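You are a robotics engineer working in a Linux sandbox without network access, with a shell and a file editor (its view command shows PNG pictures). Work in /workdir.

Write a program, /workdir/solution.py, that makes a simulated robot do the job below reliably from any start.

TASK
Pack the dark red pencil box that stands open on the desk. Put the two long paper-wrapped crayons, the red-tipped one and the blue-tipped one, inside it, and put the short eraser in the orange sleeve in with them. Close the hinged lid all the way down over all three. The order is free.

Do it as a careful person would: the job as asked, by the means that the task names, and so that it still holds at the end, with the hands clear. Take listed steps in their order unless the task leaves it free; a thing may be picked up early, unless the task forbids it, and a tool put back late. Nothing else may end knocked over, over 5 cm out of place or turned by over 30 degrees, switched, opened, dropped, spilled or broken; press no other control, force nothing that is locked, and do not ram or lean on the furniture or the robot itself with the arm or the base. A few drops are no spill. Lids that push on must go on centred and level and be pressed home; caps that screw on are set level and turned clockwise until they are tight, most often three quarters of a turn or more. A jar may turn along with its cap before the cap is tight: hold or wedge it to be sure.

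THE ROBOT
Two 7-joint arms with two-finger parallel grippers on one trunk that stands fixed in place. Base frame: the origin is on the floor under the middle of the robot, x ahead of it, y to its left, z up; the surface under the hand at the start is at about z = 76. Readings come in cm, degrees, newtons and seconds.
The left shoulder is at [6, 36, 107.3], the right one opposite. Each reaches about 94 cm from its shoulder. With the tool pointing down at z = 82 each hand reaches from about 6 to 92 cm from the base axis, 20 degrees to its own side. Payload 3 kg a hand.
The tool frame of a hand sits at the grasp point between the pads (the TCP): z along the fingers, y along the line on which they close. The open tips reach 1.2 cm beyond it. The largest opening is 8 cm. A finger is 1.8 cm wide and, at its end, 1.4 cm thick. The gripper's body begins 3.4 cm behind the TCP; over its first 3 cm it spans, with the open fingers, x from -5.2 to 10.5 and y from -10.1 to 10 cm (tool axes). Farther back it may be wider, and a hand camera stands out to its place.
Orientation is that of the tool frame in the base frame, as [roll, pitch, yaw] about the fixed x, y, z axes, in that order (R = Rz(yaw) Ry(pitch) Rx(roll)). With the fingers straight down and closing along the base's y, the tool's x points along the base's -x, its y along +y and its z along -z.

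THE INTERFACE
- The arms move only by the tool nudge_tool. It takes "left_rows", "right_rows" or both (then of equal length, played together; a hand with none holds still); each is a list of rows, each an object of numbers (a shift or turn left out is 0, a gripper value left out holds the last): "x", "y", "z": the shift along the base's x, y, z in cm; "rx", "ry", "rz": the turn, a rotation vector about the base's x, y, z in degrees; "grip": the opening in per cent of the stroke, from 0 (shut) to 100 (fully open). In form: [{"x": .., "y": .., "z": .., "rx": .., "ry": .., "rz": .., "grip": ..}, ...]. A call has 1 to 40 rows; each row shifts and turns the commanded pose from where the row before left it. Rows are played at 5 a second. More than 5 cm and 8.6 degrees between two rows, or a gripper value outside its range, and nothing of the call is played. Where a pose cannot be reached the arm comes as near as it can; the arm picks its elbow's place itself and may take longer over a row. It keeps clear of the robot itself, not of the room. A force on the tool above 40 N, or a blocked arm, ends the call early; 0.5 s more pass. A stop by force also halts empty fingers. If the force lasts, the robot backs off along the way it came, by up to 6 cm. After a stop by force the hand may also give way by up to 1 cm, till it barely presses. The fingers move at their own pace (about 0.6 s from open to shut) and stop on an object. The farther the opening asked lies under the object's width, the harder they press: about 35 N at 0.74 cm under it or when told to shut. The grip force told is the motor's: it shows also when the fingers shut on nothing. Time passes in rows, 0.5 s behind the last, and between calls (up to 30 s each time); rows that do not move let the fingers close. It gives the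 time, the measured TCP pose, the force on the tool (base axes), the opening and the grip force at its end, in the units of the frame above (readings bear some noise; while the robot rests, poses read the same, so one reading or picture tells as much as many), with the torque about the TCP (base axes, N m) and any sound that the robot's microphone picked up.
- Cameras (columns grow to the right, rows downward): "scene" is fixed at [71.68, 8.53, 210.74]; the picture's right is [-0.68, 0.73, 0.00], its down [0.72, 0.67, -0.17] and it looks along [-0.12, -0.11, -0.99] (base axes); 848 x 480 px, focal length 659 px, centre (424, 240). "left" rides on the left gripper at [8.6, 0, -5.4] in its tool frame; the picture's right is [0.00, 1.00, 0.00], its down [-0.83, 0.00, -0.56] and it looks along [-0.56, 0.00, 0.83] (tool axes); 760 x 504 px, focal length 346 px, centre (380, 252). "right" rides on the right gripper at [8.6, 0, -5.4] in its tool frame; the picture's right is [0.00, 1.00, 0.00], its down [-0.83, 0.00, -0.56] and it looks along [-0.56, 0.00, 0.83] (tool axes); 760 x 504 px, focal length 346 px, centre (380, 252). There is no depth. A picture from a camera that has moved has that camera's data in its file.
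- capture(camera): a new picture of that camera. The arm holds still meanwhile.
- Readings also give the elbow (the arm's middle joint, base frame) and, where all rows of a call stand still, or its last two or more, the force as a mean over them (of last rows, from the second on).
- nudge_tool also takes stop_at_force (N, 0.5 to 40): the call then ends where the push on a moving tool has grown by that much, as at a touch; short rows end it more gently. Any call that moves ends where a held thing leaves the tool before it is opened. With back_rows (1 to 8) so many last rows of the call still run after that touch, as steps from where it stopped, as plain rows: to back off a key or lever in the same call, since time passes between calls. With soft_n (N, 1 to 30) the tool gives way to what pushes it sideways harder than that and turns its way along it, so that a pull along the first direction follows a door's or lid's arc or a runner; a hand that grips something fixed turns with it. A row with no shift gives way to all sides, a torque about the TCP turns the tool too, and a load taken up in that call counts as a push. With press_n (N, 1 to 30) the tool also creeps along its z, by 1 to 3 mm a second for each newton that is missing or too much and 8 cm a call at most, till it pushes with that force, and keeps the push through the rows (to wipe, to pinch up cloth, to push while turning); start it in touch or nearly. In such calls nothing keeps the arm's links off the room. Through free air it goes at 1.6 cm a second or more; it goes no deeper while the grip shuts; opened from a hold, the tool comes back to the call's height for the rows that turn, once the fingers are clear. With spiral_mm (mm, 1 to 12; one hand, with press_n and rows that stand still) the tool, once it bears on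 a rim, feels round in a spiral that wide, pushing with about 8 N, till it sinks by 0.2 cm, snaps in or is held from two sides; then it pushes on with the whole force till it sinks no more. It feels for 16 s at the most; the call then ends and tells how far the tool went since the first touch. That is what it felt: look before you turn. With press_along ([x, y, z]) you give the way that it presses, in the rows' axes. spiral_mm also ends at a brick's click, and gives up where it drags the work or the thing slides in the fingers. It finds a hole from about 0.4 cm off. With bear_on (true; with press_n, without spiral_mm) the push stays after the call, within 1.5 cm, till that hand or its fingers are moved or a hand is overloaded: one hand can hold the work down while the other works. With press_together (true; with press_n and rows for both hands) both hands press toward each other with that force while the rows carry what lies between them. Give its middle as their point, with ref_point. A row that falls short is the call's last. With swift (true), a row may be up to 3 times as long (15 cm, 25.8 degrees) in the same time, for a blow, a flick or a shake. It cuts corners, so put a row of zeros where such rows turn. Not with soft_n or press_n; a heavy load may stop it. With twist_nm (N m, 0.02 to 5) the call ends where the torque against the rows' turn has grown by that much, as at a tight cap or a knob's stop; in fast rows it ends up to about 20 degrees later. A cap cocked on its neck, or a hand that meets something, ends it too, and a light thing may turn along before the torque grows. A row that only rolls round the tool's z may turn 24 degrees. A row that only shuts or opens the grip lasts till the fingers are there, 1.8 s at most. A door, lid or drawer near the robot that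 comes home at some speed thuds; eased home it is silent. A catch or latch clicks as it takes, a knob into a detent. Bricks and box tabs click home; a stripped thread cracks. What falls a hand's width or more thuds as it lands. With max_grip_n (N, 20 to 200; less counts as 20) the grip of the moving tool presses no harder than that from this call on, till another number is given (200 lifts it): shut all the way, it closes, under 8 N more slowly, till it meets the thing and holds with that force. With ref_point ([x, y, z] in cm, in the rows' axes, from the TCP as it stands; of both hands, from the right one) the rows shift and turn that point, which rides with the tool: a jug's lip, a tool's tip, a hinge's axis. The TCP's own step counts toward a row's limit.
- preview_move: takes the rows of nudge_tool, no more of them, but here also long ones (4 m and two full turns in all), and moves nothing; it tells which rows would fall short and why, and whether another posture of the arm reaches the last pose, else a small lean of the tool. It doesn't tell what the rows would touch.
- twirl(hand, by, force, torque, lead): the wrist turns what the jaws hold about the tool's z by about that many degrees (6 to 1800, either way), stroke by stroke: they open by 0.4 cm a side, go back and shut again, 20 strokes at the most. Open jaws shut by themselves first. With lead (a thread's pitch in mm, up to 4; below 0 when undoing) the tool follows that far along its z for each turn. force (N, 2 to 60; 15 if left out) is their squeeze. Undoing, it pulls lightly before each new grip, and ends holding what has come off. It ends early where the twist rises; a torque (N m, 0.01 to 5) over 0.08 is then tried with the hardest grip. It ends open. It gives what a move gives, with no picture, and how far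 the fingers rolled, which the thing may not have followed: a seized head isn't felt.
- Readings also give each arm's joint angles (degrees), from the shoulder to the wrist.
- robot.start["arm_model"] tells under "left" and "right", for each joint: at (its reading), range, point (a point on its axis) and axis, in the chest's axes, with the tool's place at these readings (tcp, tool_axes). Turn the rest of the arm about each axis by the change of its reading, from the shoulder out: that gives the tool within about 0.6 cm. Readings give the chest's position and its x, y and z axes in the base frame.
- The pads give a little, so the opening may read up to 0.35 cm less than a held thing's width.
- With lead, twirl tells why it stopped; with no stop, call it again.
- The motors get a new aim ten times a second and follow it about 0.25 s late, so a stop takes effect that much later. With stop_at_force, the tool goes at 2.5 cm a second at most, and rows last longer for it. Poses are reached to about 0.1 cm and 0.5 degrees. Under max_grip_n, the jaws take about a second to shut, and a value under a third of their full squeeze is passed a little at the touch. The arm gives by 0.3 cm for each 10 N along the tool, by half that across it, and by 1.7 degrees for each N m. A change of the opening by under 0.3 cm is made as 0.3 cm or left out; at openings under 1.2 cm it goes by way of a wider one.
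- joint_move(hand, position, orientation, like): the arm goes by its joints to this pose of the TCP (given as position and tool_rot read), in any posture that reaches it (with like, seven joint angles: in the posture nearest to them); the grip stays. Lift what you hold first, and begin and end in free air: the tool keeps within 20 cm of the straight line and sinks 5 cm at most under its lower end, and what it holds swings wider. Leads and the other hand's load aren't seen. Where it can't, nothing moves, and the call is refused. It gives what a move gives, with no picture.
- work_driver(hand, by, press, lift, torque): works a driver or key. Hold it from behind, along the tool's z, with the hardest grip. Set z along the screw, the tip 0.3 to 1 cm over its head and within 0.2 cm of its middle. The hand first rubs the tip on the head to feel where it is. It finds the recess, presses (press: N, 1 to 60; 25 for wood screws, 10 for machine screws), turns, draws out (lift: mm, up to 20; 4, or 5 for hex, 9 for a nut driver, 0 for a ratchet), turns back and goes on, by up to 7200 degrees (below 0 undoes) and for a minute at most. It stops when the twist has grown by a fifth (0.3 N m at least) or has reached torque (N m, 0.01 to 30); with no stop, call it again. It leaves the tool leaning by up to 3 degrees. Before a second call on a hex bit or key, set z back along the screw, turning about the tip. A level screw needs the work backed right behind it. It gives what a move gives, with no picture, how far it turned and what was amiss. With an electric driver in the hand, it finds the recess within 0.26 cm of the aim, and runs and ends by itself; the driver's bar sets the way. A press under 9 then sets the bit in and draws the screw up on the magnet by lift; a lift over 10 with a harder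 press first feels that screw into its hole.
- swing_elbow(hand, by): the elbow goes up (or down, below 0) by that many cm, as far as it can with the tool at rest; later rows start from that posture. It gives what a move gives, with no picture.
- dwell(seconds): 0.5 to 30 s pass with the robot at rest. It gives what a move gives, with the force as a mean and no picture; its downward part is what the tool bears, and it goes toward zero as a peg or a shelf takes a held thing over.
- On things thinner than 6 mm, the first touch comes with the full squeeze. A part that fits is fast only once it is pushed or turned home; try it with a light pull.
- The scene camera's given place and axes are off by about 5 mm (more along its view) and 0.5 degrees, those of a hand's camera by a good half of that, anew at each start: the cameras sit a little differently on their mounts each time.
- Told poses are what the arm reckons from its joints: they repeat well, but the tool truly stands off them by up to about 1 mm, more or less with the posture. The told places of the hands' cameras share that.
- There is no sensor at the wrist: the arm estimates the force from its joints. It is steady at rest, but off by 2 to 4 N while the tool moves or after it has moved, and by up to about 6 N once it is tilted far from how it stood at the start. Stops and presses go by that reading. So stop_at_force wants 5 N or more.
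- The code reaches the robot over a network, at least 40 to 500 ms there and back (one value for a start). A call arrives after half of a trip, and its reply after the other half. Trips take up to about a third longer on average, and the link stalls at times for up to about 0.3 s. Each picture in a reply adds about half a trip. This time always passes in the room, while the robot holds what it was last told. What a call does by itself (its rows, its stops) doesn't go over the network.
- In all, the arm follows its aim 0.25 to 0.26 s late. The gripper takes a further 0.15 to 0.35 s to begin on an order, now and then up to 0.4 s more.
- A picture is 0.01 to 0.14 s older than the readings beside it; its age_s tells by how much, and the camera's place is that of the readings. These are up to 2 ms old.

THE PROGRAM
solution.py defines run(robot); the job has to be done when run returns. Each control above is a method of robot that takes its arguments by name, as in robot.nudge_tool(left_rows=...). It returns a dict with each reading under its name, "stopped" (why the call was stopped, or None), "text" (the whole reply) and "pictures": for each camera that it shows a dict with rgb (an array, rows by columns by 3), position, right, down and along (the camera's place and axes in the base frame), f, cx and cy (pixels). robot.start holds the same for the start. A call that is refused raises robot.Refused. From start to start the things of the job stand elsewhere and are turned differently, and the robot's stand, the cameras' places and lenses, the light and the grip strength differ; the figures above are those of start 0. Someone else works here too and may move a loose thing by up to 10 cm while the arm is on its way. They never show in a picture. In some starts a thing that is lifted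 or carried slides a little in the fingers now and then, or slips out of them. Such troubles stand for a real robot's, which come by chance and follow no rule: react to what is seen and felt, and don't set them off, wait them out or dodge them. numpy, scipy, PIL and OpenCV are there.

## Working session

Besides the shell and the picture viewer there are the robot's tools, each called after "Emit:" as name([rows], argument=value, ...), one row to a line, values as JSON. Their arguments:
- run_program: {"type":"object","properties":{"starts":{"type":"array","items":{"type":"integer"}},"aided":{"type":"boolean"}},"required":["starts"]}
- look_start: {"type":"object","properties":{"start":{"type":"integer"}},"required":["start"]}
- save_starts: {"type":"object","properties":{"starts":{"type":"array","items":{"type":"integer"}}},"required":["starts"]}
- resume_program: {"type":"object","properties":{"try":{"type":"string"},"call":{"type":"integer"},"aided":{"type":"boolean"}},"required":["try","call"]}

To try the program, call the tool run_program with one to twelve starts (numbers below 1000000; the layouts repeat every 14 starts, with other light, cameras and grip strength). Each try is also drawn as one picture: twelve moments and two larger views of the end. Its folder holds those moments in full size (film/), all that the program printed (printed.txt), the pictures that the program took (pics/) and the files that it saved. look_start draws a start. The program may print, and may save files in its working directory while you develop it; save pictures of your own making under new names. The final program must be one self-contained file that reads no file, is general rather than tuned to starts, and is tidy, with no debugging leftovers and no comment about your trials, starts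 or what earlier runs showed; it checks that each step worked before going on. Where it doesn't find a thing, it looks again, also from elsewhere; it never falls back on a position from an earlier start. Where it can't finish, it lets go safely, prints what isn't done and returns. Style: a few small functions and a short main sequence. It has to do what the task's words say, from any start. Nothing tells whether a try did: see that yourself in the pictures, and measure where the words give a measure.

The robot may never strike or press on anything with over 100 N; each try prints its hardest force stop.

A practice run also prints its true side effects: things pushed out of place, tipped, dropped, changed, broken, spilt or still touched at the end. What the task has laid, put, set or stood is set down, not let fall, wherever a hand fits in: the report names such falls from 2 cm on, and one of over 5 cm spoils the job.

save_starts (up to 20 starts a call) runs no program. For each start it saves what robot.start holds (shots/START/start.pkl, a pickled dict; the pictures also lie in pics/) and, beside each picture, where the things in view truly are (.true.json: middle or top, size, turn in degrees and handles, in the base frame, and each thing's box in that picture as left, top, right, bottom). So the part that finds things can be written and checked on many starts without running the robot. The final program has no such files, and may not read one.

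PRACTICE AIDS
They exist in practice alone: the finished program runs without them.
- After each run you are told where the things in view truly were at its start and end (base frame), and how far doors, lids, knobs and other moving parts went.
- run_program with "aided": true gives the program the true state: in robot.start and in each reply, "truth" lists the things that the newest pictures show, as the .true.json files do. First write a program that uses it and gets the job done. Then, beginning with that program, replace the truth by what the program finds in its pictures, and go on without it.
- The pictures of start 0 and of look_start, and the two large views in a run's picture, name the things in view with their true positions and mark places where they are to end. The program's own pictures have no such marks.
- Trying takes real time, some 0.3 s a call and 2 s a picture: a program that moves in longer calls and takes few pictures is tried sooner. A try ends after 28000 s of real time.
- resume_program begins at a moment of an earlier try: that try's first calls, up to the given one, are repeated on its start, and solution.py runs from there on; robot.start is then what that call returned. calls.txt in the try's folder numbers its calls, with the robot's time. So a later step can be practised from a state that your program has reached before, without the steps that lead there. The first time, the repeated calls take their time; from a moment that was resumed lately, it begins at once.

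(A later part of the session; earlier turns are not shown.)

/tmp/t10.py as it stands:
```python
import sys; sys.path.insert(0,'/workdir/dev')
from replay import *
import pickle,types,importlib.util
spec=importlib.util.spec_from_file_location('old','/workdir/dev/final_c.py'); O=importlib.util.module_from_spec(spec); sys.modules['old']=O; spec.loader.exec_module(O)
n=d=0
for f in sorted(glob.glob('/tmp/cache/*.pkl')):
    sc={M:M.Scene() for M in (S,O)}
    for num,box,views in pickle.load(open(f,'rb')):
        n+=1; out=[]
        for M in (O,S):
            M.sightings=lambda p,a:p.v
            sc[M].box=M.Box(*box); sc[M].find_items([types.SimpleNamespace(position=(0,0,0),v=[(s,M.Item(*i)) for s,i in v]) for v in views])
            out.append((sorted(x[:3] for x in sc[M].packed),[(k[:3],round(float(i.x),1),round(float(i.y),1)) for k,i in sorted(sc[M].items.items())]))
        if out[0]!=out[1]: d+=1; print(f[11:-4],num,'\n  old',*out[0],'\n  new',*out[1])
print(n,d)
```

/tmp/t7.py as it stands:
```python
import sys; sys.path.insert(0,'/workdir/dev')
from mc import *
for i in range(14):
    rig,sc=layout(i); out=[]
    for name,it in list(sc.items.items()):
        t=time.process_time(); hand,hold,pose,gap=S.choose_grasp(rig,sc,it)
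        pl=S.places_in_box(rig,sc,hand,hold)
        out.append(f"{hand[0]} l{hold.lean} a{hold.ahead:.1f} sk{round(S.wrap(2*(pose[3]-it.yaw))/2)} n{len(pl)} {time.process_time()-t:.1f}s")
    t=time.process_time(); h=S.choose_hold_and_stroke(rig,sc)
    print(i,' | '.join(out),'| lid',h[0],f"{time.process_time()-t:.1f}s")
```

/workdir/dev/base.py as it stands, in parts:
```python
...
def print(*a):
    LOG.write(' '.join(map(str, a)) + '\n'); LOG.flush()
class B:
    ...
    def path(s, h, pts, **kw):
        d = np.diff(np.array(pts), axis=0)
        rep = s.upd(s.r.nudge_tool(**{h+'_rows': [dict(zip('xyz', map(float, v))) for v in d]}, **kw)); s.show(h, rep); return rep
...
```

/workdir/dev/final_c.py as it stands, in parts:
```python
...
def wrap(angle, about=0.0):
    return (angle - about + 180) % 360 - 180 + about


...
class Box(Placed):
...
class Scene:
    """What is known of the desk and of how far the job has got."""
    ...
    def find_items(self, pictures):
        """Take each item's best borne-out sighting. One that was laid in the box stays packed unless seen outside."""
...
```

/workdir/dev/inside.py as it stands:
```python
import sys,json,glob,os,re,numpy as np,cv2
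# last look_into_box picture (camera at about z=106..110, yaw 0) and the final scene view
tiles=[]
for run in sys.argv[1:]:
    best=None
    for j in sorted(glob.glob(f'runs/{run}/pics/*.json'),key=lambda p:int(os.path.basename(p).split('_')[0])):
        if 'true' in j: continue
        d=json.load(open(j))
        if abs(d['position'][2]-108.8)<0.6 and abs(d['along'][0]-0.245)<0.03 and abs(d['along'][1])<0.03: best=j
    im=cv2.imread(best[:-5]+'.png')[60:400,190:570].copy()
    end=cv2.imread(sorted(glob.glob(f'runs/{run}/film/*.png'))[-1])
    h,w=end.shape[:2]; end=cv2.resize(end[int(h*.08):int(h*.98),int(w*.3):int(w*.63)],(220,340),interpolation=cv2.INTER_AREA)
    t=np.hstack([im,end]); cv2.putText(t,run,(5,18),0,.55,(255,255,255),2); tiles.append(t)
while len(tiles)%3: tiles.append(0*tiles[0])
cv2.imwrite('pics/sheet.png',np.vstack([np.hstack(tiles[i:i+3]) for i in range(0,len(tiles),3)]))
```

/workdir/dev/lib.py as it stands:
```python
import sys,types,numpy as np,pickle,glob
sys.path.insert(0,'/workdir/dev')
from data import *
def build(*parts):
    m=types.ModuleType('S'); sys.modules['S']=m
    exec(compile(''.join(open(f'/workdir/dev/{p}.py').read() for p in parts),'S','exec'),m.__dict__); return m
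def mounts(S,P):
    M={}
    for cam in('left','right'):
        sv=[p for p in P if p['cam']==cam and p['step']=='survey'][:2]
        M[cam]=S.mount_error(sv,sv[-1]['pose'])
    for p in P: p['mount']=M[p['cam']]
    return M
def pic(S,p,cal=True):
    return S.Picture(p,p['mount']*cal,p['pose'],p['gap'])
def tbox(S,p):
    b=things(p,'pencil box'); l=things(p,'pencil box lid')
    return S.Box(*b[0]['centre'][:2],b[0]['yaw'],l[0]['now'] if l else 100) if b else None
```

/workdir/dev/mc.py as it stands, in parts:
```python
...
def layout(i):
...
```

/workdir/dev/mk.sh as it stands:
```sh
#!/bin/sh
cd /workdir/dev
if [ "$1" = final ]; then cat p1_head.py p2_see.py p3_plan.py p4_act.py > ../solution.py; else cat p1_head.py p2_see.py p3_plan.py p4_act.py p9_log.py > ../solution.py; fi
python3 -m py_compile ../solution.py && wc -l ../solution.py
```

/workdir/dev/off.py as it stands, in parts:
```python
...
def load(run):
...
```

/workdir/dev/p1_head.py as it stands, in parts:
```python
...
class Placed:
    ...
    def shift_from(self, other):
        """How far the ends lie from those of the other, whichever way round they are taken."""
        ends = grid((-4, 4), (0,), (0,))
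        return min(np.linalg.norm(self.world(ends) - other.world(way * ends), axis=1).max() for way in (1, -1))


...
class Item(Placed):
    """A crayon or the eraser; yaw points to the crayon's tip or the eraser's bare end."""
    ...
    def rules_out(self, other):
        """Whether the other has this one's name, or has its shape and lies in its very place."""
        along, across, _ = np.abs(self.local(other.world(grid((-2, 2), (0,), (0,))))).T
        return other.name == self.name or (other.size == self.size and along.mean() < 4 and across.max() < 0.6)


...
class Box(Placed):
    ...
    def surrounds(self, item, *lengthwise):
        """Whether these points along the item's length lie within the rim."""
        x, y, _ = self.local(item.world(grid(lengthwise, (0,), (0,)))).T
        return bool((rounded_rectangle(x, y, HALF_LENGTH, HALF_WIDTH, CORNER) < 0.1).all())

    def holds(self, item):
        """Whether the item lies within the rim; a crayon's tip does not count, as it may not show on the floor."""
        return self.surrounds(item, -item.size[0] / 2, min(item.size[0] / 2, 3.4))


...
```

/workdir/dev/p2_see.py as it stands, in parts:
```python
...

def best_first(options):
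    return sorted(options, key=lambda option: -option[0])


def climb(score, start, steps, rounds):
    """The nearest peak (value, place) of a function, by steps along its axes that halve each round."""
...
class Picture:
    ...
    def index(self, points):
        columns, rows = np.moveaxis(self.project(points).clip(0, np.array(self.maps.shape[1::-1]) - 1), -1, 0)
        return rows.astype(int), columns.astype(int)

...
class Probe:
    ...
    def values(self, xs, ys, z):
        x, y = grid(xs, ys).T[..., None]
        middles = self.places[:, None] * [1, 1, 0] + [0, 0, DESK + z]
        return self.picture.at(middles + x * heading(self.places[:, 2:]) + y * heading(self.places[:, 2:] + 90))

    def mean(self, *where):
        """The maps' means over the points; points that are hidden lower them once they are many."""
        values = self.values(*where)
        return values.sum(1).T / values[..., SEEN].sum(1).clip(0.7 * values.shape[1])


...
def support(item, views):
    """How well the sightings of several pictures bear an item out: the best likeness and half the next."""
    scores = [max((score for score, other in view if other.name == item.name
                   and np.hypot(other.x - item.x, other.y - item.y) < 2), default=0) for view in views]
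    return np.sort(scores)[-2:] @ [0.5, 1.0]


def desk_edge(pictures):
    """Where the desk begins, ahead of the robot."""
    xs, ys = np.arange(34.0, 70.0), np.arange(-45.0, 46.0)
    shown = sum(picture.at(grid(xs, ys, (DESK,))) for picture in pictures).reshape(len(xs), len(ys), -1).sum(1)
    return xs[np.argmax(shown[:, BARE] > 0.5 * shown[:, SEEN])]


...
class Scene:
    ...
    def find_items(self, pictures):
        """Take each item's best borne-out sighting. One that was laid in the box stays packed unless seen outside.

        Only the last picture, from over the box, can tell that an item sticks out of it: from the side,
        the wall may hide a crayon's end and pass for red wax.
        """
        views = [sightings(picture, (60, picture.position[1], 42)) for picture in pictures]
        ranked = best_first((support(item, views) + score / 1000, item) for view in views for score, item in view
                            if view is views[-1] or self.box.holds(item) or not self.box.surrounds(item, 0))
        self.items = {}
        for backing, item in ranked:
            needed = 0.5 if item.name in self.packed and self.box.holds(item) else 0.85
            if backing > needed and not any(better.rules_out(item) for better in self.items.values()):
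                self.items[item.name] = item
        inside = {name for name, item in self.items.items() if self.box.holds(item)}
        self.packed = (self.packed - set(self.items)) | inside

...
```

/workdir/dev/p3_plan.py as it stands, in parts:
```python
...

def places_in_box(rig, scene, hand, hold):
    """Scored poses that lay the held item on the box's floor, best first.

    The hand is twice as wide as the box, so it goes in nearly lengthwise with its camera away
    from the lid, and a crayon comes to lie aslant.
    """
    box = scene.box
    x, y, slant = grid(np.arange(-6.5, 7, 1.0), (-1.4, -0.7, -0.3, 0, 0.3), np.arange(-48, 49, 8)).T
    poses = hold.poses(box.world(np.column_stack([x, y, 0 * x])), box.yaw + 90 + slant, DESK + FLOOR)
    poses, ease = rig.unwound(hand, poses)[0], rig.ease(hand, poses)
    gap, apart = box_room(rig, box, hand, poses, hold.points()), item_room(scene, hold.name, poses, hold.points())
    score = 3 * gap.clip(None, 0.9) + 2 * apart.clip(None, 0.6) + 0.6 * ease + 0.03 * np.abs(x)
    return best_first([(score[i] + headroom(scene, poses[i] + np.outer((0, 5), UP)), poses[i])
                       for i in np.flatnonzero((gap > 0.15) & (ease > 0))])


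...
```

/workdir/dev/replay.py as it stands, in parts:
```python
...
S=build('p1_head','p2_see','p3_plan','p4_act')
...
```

```bash
cd /workdir; cat > /tmp/t11.py <<'E'
import sys; sys.path.insert(0,'/workdir/dev')
from mc import layout
from replay import *
import pickle
T={i:layout(i)[1].items for i in range(14)}
def agree(w): return lambda s,it,views: sum(sc*np.exp(-(o.shift_from(it)/w)**2) for v in views for sc,o in v if o.name==it.name)
def hard(w): return lambda s,it,views: sum(sc for v in views for sc,o in v if o.name==it.name and o.shift_from(it)<w)
rules={'old':lambda s,it,v:(s,it.x),'g.4':agree(.4),'g.7':agree(.7),'g1':agree(1),'h.5':hard(.5)}
E={k:{'crayon':[],'eraser':[]} for k in rules}
for f in sorted(glob.glob('/tmp/cache/*.pkl')):
    L=T[int(f.split('start')[1][:-4])%14]
    for num,box,views in pickle.load(open(f,'rb')):
        views=[[(s,S.Item(*i)) for s,i in v] for v in views]
        for name in S.SIZES:
            c=[(S.support(it,views),s,it) for v in views for s,it in v if it.name==name]
            if not c: continue
            top=max(t[0] for t in c); c=[t for t in c if t[0]==top]
            tr=min(L.values(),key=lambda t:t.shift_from(c[0][2]))
            if np.median([tr.shift_from(t[2]) for t in c])>1.3: continue
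            for k,r in rules.items(): E[k][name.split()[-1]].append(tr.shift_from(max(c,key=lambda t:r(t[1],t[2],views))[2]))
for k,e in E.items(): print(k,*[f"{n} n{len(v)} mean {np.mean(v):.2f} p95 {np.percentile(v,95):.2f} max {max(v):.2f} |" for n,v in e.items()])
E
python3 /tmp/t11.py
```

```text
old crayon n178 mean 0.21 p95 0.37 max 1.08 | eraser n168 mean 0.23 p95 0.39 max 0.89 |
g.4 crayon n178 mean 0.17 p95 0.31 max 1.02 | eraser n168 mean 0.20 p95 0.35 max 0.53 |
g.7 crayon n178 mean 0.17 p95 0.31 max 1.02 | eraser n168 mean 0.21 p95 0.35 max 0.53 |
g1 crayon n178 mean 0.17 p95 0.31 max 1.02 | eraser n168 mean 0.22 p95 0.38 max 0.53 |
h.5 crayon n178 mean 0.21 p95 0.37 max 1.11 | eraser n168 mean 0.22 p95 0.38 max 0.53 |
```

```bash
cd /workdir; python3 - <<'E'
def sub(p,old,new):
    s=open(p).read(); assert s.count(old)==1,(p,old); open(p,'w').write(s.replace(old,new))
s=open('dev/p2_see.py').read()
old=s[s.index('        ranked = best_first((support'):s.index('        inside = {name for name')]
sub('dev/p2_see.py',old,'''        found = [item for view in views for _, item in view
                 if (view is views[-1] or self.box.holds(item) or not self.box.surrounds(item, 0))
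                 and support(item, views) > (0.5 if item.name in self.packed and self.box.holds(item) else 0.85)]
        self.items = {}
        for item in sorted(found, key=lambda item: (support(item, views), agreement(item, views)), reverse=True):
            if not any(better.rules_out(item) for better in self.items.values()):
                self.items[item.name] = item
''')
sub('dev/p2_see.py','''def best_first(options):
    return sorted(options, key=lambda option: -option[0])


''','')
sub('dev/p3_plan.py','''def places_in_box(''','''def best_first(options):
    return sorted(options, key=lambda option: -option[0])


def places_in_box(''')
sub('dev/p2_see.py','''def desk_edge(pictures):''','''def agreement(item, views):
    """How closely all the sightings of an item gather round this one."""
    return sum(score * np.exp(-(other.shift_from(item) / 0.5) ** 2)
               for view in views for score, other in view if other.name == item.name)


def desk_edge(pictures):''')
E
dev/mk.sh final; sed -i 's/if out\[0\]!=out\[1\]:/if out[0][0]!=out[1][0] or len(out[0][1])!=len(out[1][1]) or any(np.hypot(a[1]-b[1],a[2]-b[2])>1.5 for a,b in zip(out[0][1],out[1][1])):/' /tmp/t10.py; python3 /tmp/t10.py; python3 /tmp/t7.py | cut -c1-110; grep -n capture runs/026_start604/calls.txt | awk -F'[: ]' '{print $2,$3}' | sed -n '60,112p' | tr '\n' ';'
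```

```text
1077 ../solution.py
015_start146 98 
  old ['red'] [('blu', 54.3, 17.3), ('era', 45.7, -16.2), ('red', 64.7, 3.3)] 
  new ['red'] [('blu', 54.3, 17.5), ('era', 46.4, -17.6), ('red', 64.7, 3.3)]
016_start153 63 
  old ['red'] [('blu', 59.6, 39.9), ('era', 62.3, -26.0), ('red', 55.1, -0.8)] 
  new ['red'] [('blu', 59.7, 39.9), ('era', 62.3, -26.0), ('red', 55.3, 0.7)]
026_start604 180 
  old ['blu', 'era'] [('blu', 69.6, -6.2), ('era', 68.3, -12.6), ('red', 71.4, -5.8)] 
  new ['blu', 'era', 'red'] [('blu', 69.6, -6.3), ('era', 68.1, -12.2), ('red', 68.0, -11.2)]
026_start604 200 
  old ['blu', 'era'] [('blu', 69.6, -6.2), ('era', 68.2, -12.7), ('red', 71.3, -5.8)] 
  new ['blu', 'era', 'red'] [('blu', 69.6, -6.4), ('era', 68.2, -12.2), ('red', 68.0, -11.2)]
026_start604 239 
  old ['era', 'red'] [('blu', 68.6, -0.2), ('era', 68.2, -12.6), ('red', 70.6, -1.4)] 
  new ['blu', 'era', 'red'] [('blu', 68.2, -1.1), ('era', 68.1, -12.1), ('red', 70.6, -1.4)]
026_start604 259 
  old ['era', 'red'] [('blu', 68.7, -0.3), ('era', 68.2, -12.7), ('red', 70.6, -2.8)] 
  new ['blu', 'era', 'red'] [('blu', 69.0, -1.5), ('era', 68.2, -12.3), ('red', 70.6, -2.8)]
257 6
0 l l12 a1.4 sk0 n276 5.4s | l l12 a1.4 sk0 n276 4.4s | r l22 a0.5 sk0 n241 5.6s | lid left 1.5s
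1 l l12 a1.4 sk0 n165 3.8s | l l22 a0.7 sk0 n165 6.0s | r l0 a0.0 sk0 n380 10.0s | lid right 1.4s
2 l l12 a1.4 sk0 n30 5.3s | l l0 a0.0 sk0 n89 3.1s | r l22 a1.6 sk15 n316 2.9s | lid right 1.4s
3 l l12 a1.4 sk0 n276 3.7s | l l12 a1.4 sk0 n276 3.9s | r l22 a1.6 sk0 n150 2.4s | lid left 1.5s
4 l l12 a1.4 sk0 n276 3.5s | l l12 a0.0 sk0 n186 6.4s | r l0 a0.0 sk0 n380 6.0s | lid left 1.5s
5 l l12 a1.4 sk0 n204 3.7s | l l12 a1.4 sk0 n204 6.0s | r l0 a0.0 sk0 n380 9.8s | lid right 1.4s
6 l l12 a1.4 sk0 n276 3.1s | l l12 a1.4 sk0 n276 5.6s | r l0 a0.0 sk0 n328 10.1s | lid left 1.5s
7 l l12 a1.4 sk0 n149 4.2s | l l12 a1.4 sk0 n149 3.1s | r l0 a0.0 sk0 n380 5.3s | lid right 1.5s
8 l l12 a1.4 sk0 n276 3.4s | l l12 a1.4 sk0 n276 6.5s | r l0 a0.5 sk0 n112 5.6s | lid left 1.5s
9 l l22 a0.7 sk0 n239 6.1s | l l12 a1.4 sk0 n246 6.4s | r l0 a0.5 sk0 n131 5.5s | lid left 1.5s
10 l l12 a1.4 sk0 n276 3.5s | l l12 a1.4 sk0 n276 2.9s | r l0 a0.0 sk0 n380 9.1s | lid left 1.5s
11 l l12 a1.4 sk0 n164 3.5s | l l12 a1.4 sk0 n164 4.9s | r l0 a0.0 sk0 n380 5.9s | lid right 1.6s
12 l l12 a1.4 sk0 n221 5.4s | l l12 a1.4 sk0 n221 6.5s | r l0 a0.0 sk0 n380 5.6s | lid left 1.5s
13 l l12 a1.4 sk0 n276 5.1s | l l12 a1.4 sk0 n276 2.9s | r l0 a0.0 sk0 n378 4.9s | lid left 1.4s
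156 316.3;158 319.9;163 339.2;167 349.4;168 349.6;170 351.2;171 351.3;173 354.1;174 354.2;176 357.9;181 376.8;183 381.0;185 383.0;193 399.0;195 401.3;203 419.4;204 419.5;206 421.9;207 422.0;209 425.4;210 425.5;212 429.8;217 449.2;221 459.3;222 459.4;224 461.0;225 461.1;227 464.5;228 464.6;230 468.3;235 486.8;237 490.9;239 492.7;248 534.9;249 535.0;251 537.4;252 537.5;254 540.9;255 541.0;257 544.5;263 562.9;275 602.0;276 602.1;278 603.7;279 603.8;281 606.6;282 606.7;285 610.5;297 639.5;298 639.6;300 641.2;301 641.3;303 644.0;
```

```bash
cd /workdir; cat > /tmp/t12.py <<'E'
import sys; sys.path.insert(0,'/workdir/dev')
from mc import layout
from replay import *
import pickle,types,importlib.util
spec=importlib.util.spec_from_file_location('old','/workdir/dev/final_c.py'); O=importlib.util.module_from_spec(spec); sys.modules['old']=O; spec.loader.exec_module(O)
for num,box,views in pickle.load(open('/tmp/cache/015_start146.pkl','rb')):
    if num==98:
        V=[[(s,S.Item(*i)) for s,i in v] for v in views]
        for k,v in enumerate(V):
            for s,i in v:
                if i.name=='eraser' and s>.3: print(k,f"{s:.2f} {i.x:.1f} {i.y:.1f} {S.wrap(i.yaw):.0f}",i.size[1],f"{S.support(i,V):.2f} {S.agreement(i,V):.2f}")
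T={i:layout(i)[1].items for i in range(14)}
E={O:[],S:[]}
for f in sorted(glob.glob('/tmp/cache/*.pkl')):
    L=T[int(f.split('start')[1][:-4])%14]; sc={M:M.Scene() for M in (S,O)}
    for num,box,views in pickle.load(open(f,'rb')):
        for M in (O,S):
            M.sightings=lambda p,a:p.v
            sc[M].box=M.Box(*box); sc[M].find_items([types.SimpleNamespace(position=(0,0,0),v=[(s,M.Item(*i)) for s,i in v]) for v in views])
        for name in sc[S].items:
            e={M:min(t.shift_from(sc[M].items[name]) for t in L.values()) for M in (O,S)}
            if min(e.values())<1.3:
                for M in e: E[M].append(e[M])
                if max(e.values())>.7: print(f[11:-4],num,name,*[f"{v:.2f}" for v in e.values()])
for v in E.values(): print(len(v),np.mean(v).round(3),np.percentile(v,95).round(2),max(v).round(2))
E
python3 /tmp/t12.py
```

```text
0 0.31 84.8 40.4 -30 1.2 0.46 0.31
1 0.65 46.2 -16.6 -110 2.2 1.16 1.11
1 0.49 46.7 -17.0 -101 1.2 1.16 0.72
1 0.46 46.5 -17.0 -106 1.2 1.16 1.10
2 0.79 45.7 -16.2 -100 2.2 1.16 1.63
2 0.57 45.6 -15.4 -90 1.2 1.16 0.57
2 0.51 46.3 -15.6 -116 1.2 1.16 0.51
2 0.32 71.2 25.7 77 1.2 0.55 0.32
2 0.55 46.2 -15.6 -100 1.2 1.16 0.60
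3 0.74 45.5 -16.4 -103 2.2 1.16 1.70
3 0.30 41.6 -6.4 137 2.2 0.30 0.30
3 0.43 46.3 -16.6 -109 1.2 1.16 1.13
3 0.32 77.4 21.1 18 1.2 0.32 0.32
3 0.39 71.0 24.6 -68 1.2 0.55 0.39
3 0.32 45.2 -16.4 -105 1.2 1.16 0.73
4 0.37 77.8 41.0 -149 2.2 0.52 0.37
4 0.40 86.6 46.8 -95 1.2 0.40 0.40
4 0.33 77.0 39.6 148 1.2 0.50 0.33
4 0.34 78.9 39.1 -56 1.2 0.47 0.34
4 0.33 78.7 40.8 -58 1.2 0.52 0.33
5 0.72 45.6 -16.6 -100 2.2 1.16 1.59
5 0.57 46.5 -17.5 -107 1.2 1.16 1.72
5 0.60 46.4 -17.6 -110 1.2 1.16 1.89
5 0.55 46.5 -17.6 -111 1.2 1.16 1.87
5 0.50 46.3 -17.5 -115 1.2 1.16 1.04
6 0.42 75.1 36.7 64 2.2 0.42 0.42
6 0.35 80.9 36.0 73 2.2 0.35 0.35
6 0.38 85.1 37.0 16 1.2 0.38 0.38
6 0.35 84.7 37.5 30 1.2 0.38 0.35
6 0.37 84.6 38.3 41 1.2 0.38 0.38
015_start146 98 eraser 0.41 1.93
017_start60606 136 eraser 0.89 0.53
026_start604 51 red crayon 1.08 1.02
363 0.22 0.39 1.08
363 0.191 0.34 1.93
```

```bash
cd /workdir; python3 - <<'E'
def sub(p,old,new):
    s=open(p).read(); assert s.count(old)==1,(p,old); open(p,'w').write(s.replace(old,new))
sub('dev/p2_see.py','''    """How closely all the sightings of an item gather round this one."""
    return sum(score * np.exp(-(other.shift_from(item) / 0.5) ** 2)
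               for view in views for score, other in view if other.name == item.name)
''','''    """How closely the pictures agree on this very place for an item."""
    return sum(max((score * np.exp(-(other.shift_from(item) / 0.5) ** 2) for score, other in view
                    if other.name == item.name and other.size == item.size), default=0) for view in views)
''')
E
dev/mk.sh final; python3 /tmp/t12.py | tail -5; python3 /tmp/t10.py | grep -v '^ '; sed -n '200,232p' runs/026_start604/calls.txt | tr '\n' ';'; dev/mk.sh
```

```text
1077 ../solution.py
6 0.37 84.6 38.3 41 1.2 0.38 0.37
017_start60606 136 eraser 0.89 0.89
026_start604 51 red crayon 1.08 1.02
363 0.22 0.39 1.08
363 0.189 0.34 1.02
016_start153 63 
026_start604 180 
026_start604 200 
026_start604 239 
026_start604 259 
257 5
200 411.2 s nudge_tool;201 417.4 s nudge_tool;202 419.3 s nudge_tool;203 419.4 s capture;204 419.5 s capture;205 421.8 s nudge_tool;206 421.9 s capture;207 422.0 s capture;208 425.4 s nudge_tool;209 425.4 s capture;210 425.5 s capture;211 429.7 s nudge_tool;212 429.8 s capture;213 433.6 s nudge_tool;214 439.0 s preview_move;215 444.8 s nudge_tool;216 449.1 s nudge_tool;217 449.2 s capture;218 450.8 s nudge_tool;219 456.7 s nudge_tool;220 459.2 s nudge_tool;221 459.3 s capture;222 459.4 s capture;223 461.0 s nudge_tool;224 461.0 s capture;225 461.1 s capture;226 464.5 s nudge_tool;227 464.5 s capture;228 464.6 s capture;229 468.2 s nudge_tool;230 468.3 s capture;231 472.1 s nudge_tool;232 477.4 s preview_move;1146 ../solution.py
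```

Emit:
resume_program(try="026_start604", call=213, aided=true)

```text
start 604: the program ran to its end; ended at 573 s after 73 calls; force stops 0; side effects: none; picture: runs/027_start604/film.png
truly, at the start (base frame, cm): crayon middle [59.8, 8.4, 76.4], turned 110.0 degrees; pencil box middle [69.6, -8.8, 77.7], turned 83.0 degrees; crayon middle [51.8, 33.8, 76.4], turned -108.0 degrees; eraser middle [57.8, -13.1, 76.6], turned 157.0 degrees; pencil box lid middle [61.9, -7.9, 84.7], turned to 100.0 degrees (shut 0.0, open 100.0); hole press lever middle [81.6, -36.0, 89.5], turned to -0.0 degrees (shut 0.0, open 30.0); chipboard scrap middle [78.2, -28.0, 76.1], turned -20.0 degrees; hole press pin middle [86.5, -36.0, 83.0], slid to -0.0 (shut 0.0, open 2.2); chipboard scrap middle [79.0, -15.1, 76.1], turned -65.0 degrees; hole press middle [85.2, -36.0, 81.0], turned -90.0 degrees; ink pad middle [84.0, 38.0, 76.8], turned -90.0 degrees; chipboard scrap middle [85.1, 28.9, 76.1], turned -105.0 degrees; self-adhesive rose middle [87.0, -23.0, 76.6], turned -16.0 degrees; waxed backing card middle [88.0, -20.8, 76.0], turned -98.0 degrees; rubber stamp middle [80.0, 49.0, 77.4], turned -90.0 degrees; self-adhesive rose middle [89.0, -18.5, 76.6], turned -53.0 degrees
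truly, at the end (base frame, cm): pencil box middle [69.6, -8.8, 77.7], turned 82.0 degrees; pencil box lid middle [69.6, -8.8, 80.6], turned to -0.0 degrees (shut 0.0, open 100.0); embosser crank middle [79.3, -64.0, 87.2], turned to 0.0 degrees (shut 0.0, open 720.0); hole press lever middle [81.6, -36.0, 89.5], turned to -0.0 degrees (shut 0.0, open 30.0); rubber stamp middle [80.0, 49.0, 77.4], turned -90.0 degrees; wooden plaque middle [81.5, 61.0, 76.6], turned -87.0 degrees; hole press pin middle [86.5, -36.0, 83.0], slid to -0.0 (shut 0.0, open 2.2); embosser roller middle [87.5, -64.0, 82.0], turned to -0.0 degrees (shut 0.0, open 360.0); embosser bed middle [87.5, -57.8, 79.8], slid to 0.0 (shut 0.0, open 12.0); rubber stamp middle [85.5, 49.0, 77.4], turned -85.0 degrees; ink pad middle [84.0, 38.0, 76.8], turned -90.0 degrees; embossing press middle [87.5, -64.0, 81.1], turned -90.0 degrees; hole press middle [85.2, -36.0, 81.0], turned -90.0 degrees
truly, parts that move: pencil box lid turns from 0 (shut) to 100 (open) degrees: 100 at the start, -0 to 100 on the way, -0 at the end; hole press lever turns from 0 (shut) to 30 (open) degrees: -0 at the start, -0 to -0 on the way, -0 at the end; hole press pin slides from 0 (shut) to 22 (open) mm: -0 at the start, -0 to -0 on the way, -0 at the end; embosser crank turns from 0 (shut) to 720 (open) degrees: 0 at the start, 0 to 0 on the way, 0 at the end; embosser bed slides from 0 (shut) to 120 (open) mm: 0 at the start, 0 to 0 on the way, 0 at the end; embosser roller turns from 0 (shut) to 360 (open) degrees: -0 at the start, -0 to -0 on the way, -0 at the end; middle desk drawer slides from 0 (shut) to 320 (open) mm: 0 at the start, 0 to 0 on the way, 0 at the end; left desk drawer slides from 0 (shut) to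 320 (open) mm: 0 at the start, 0 to 0 on the way, 0 at the end
Done: both crayons and the eraser are in the box, and its lid is shut.
```

```bash
cd /workdir; grep -E "survey|picture|==|lid_height|click" runs/027_start604/log.txt | cut -c1-200; dev/mk.sh final; cp solution.py dev/final_d.py; python3 dev/inside.py $(ls runs | grep '^026_'); python3 -c "
import cv2; im=cv2.imread('pics/sheet.png'); cv2.imwrite('pics/sheet_026.png',cv2.resize(im,None,fx=.7,fy=.7,interpolation=cv2.INTER_AREA))"
```

```text
== survey pics 0-14 box(69.4,-8.8,84,lid 100) era(68.2,-12.3,4) blu(68.2,-1.2,158) red(70.6,-1.0,136) packed ['blu', 'era', 'red'] edge 49.0 8.7s
== half_shut
   picture 15 cra[68.6,-12.1,76.7]-38/18 pen[69.6,-8.8,77.7]84/0 cra[68.3,-1.9,78.5]164/24 era[68.1,-12.6,77.5]2/13 lid100.0
== survey pics 16-21 box(69.4,-8.8,82,lid 54) era(68.2,-12.3,4) blu(68.2,-1.2,158) red(70.6,-1.0,136) packed ['blu', 'era', 'red'] edge 49.0 0.7s
== press_shut
   picture 22 cra[68.8,-12.0,76.7]-39/18 pen[69.8,-8.8,77.7]82/0 cra[69.9,-1.7,78.1]158/37 era[68.2,-12.6,77.5]0/13 lid55.1
545.3 r [73.37, -9.26, 82.29, -7.6, -0.0] F[-0.6, -1.8, 1.6] g0.0 {'stop_at_force': 6} STOP stopped in row 18 (right hand): the force on the tool changed by as mu click
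   lid_height -0.16 0.0s
   lid_height -0.18 0.0s
== survey pics 23-28 box(69.3,-8.8,82,lid 0) era(68.2,-12.3,4) blu(68.2,-1.2,158) red(70.6,-1.0,136) packed ['blu', 'era', 'red'] edge 49.0 0.7s
1077 ../solution.py
```

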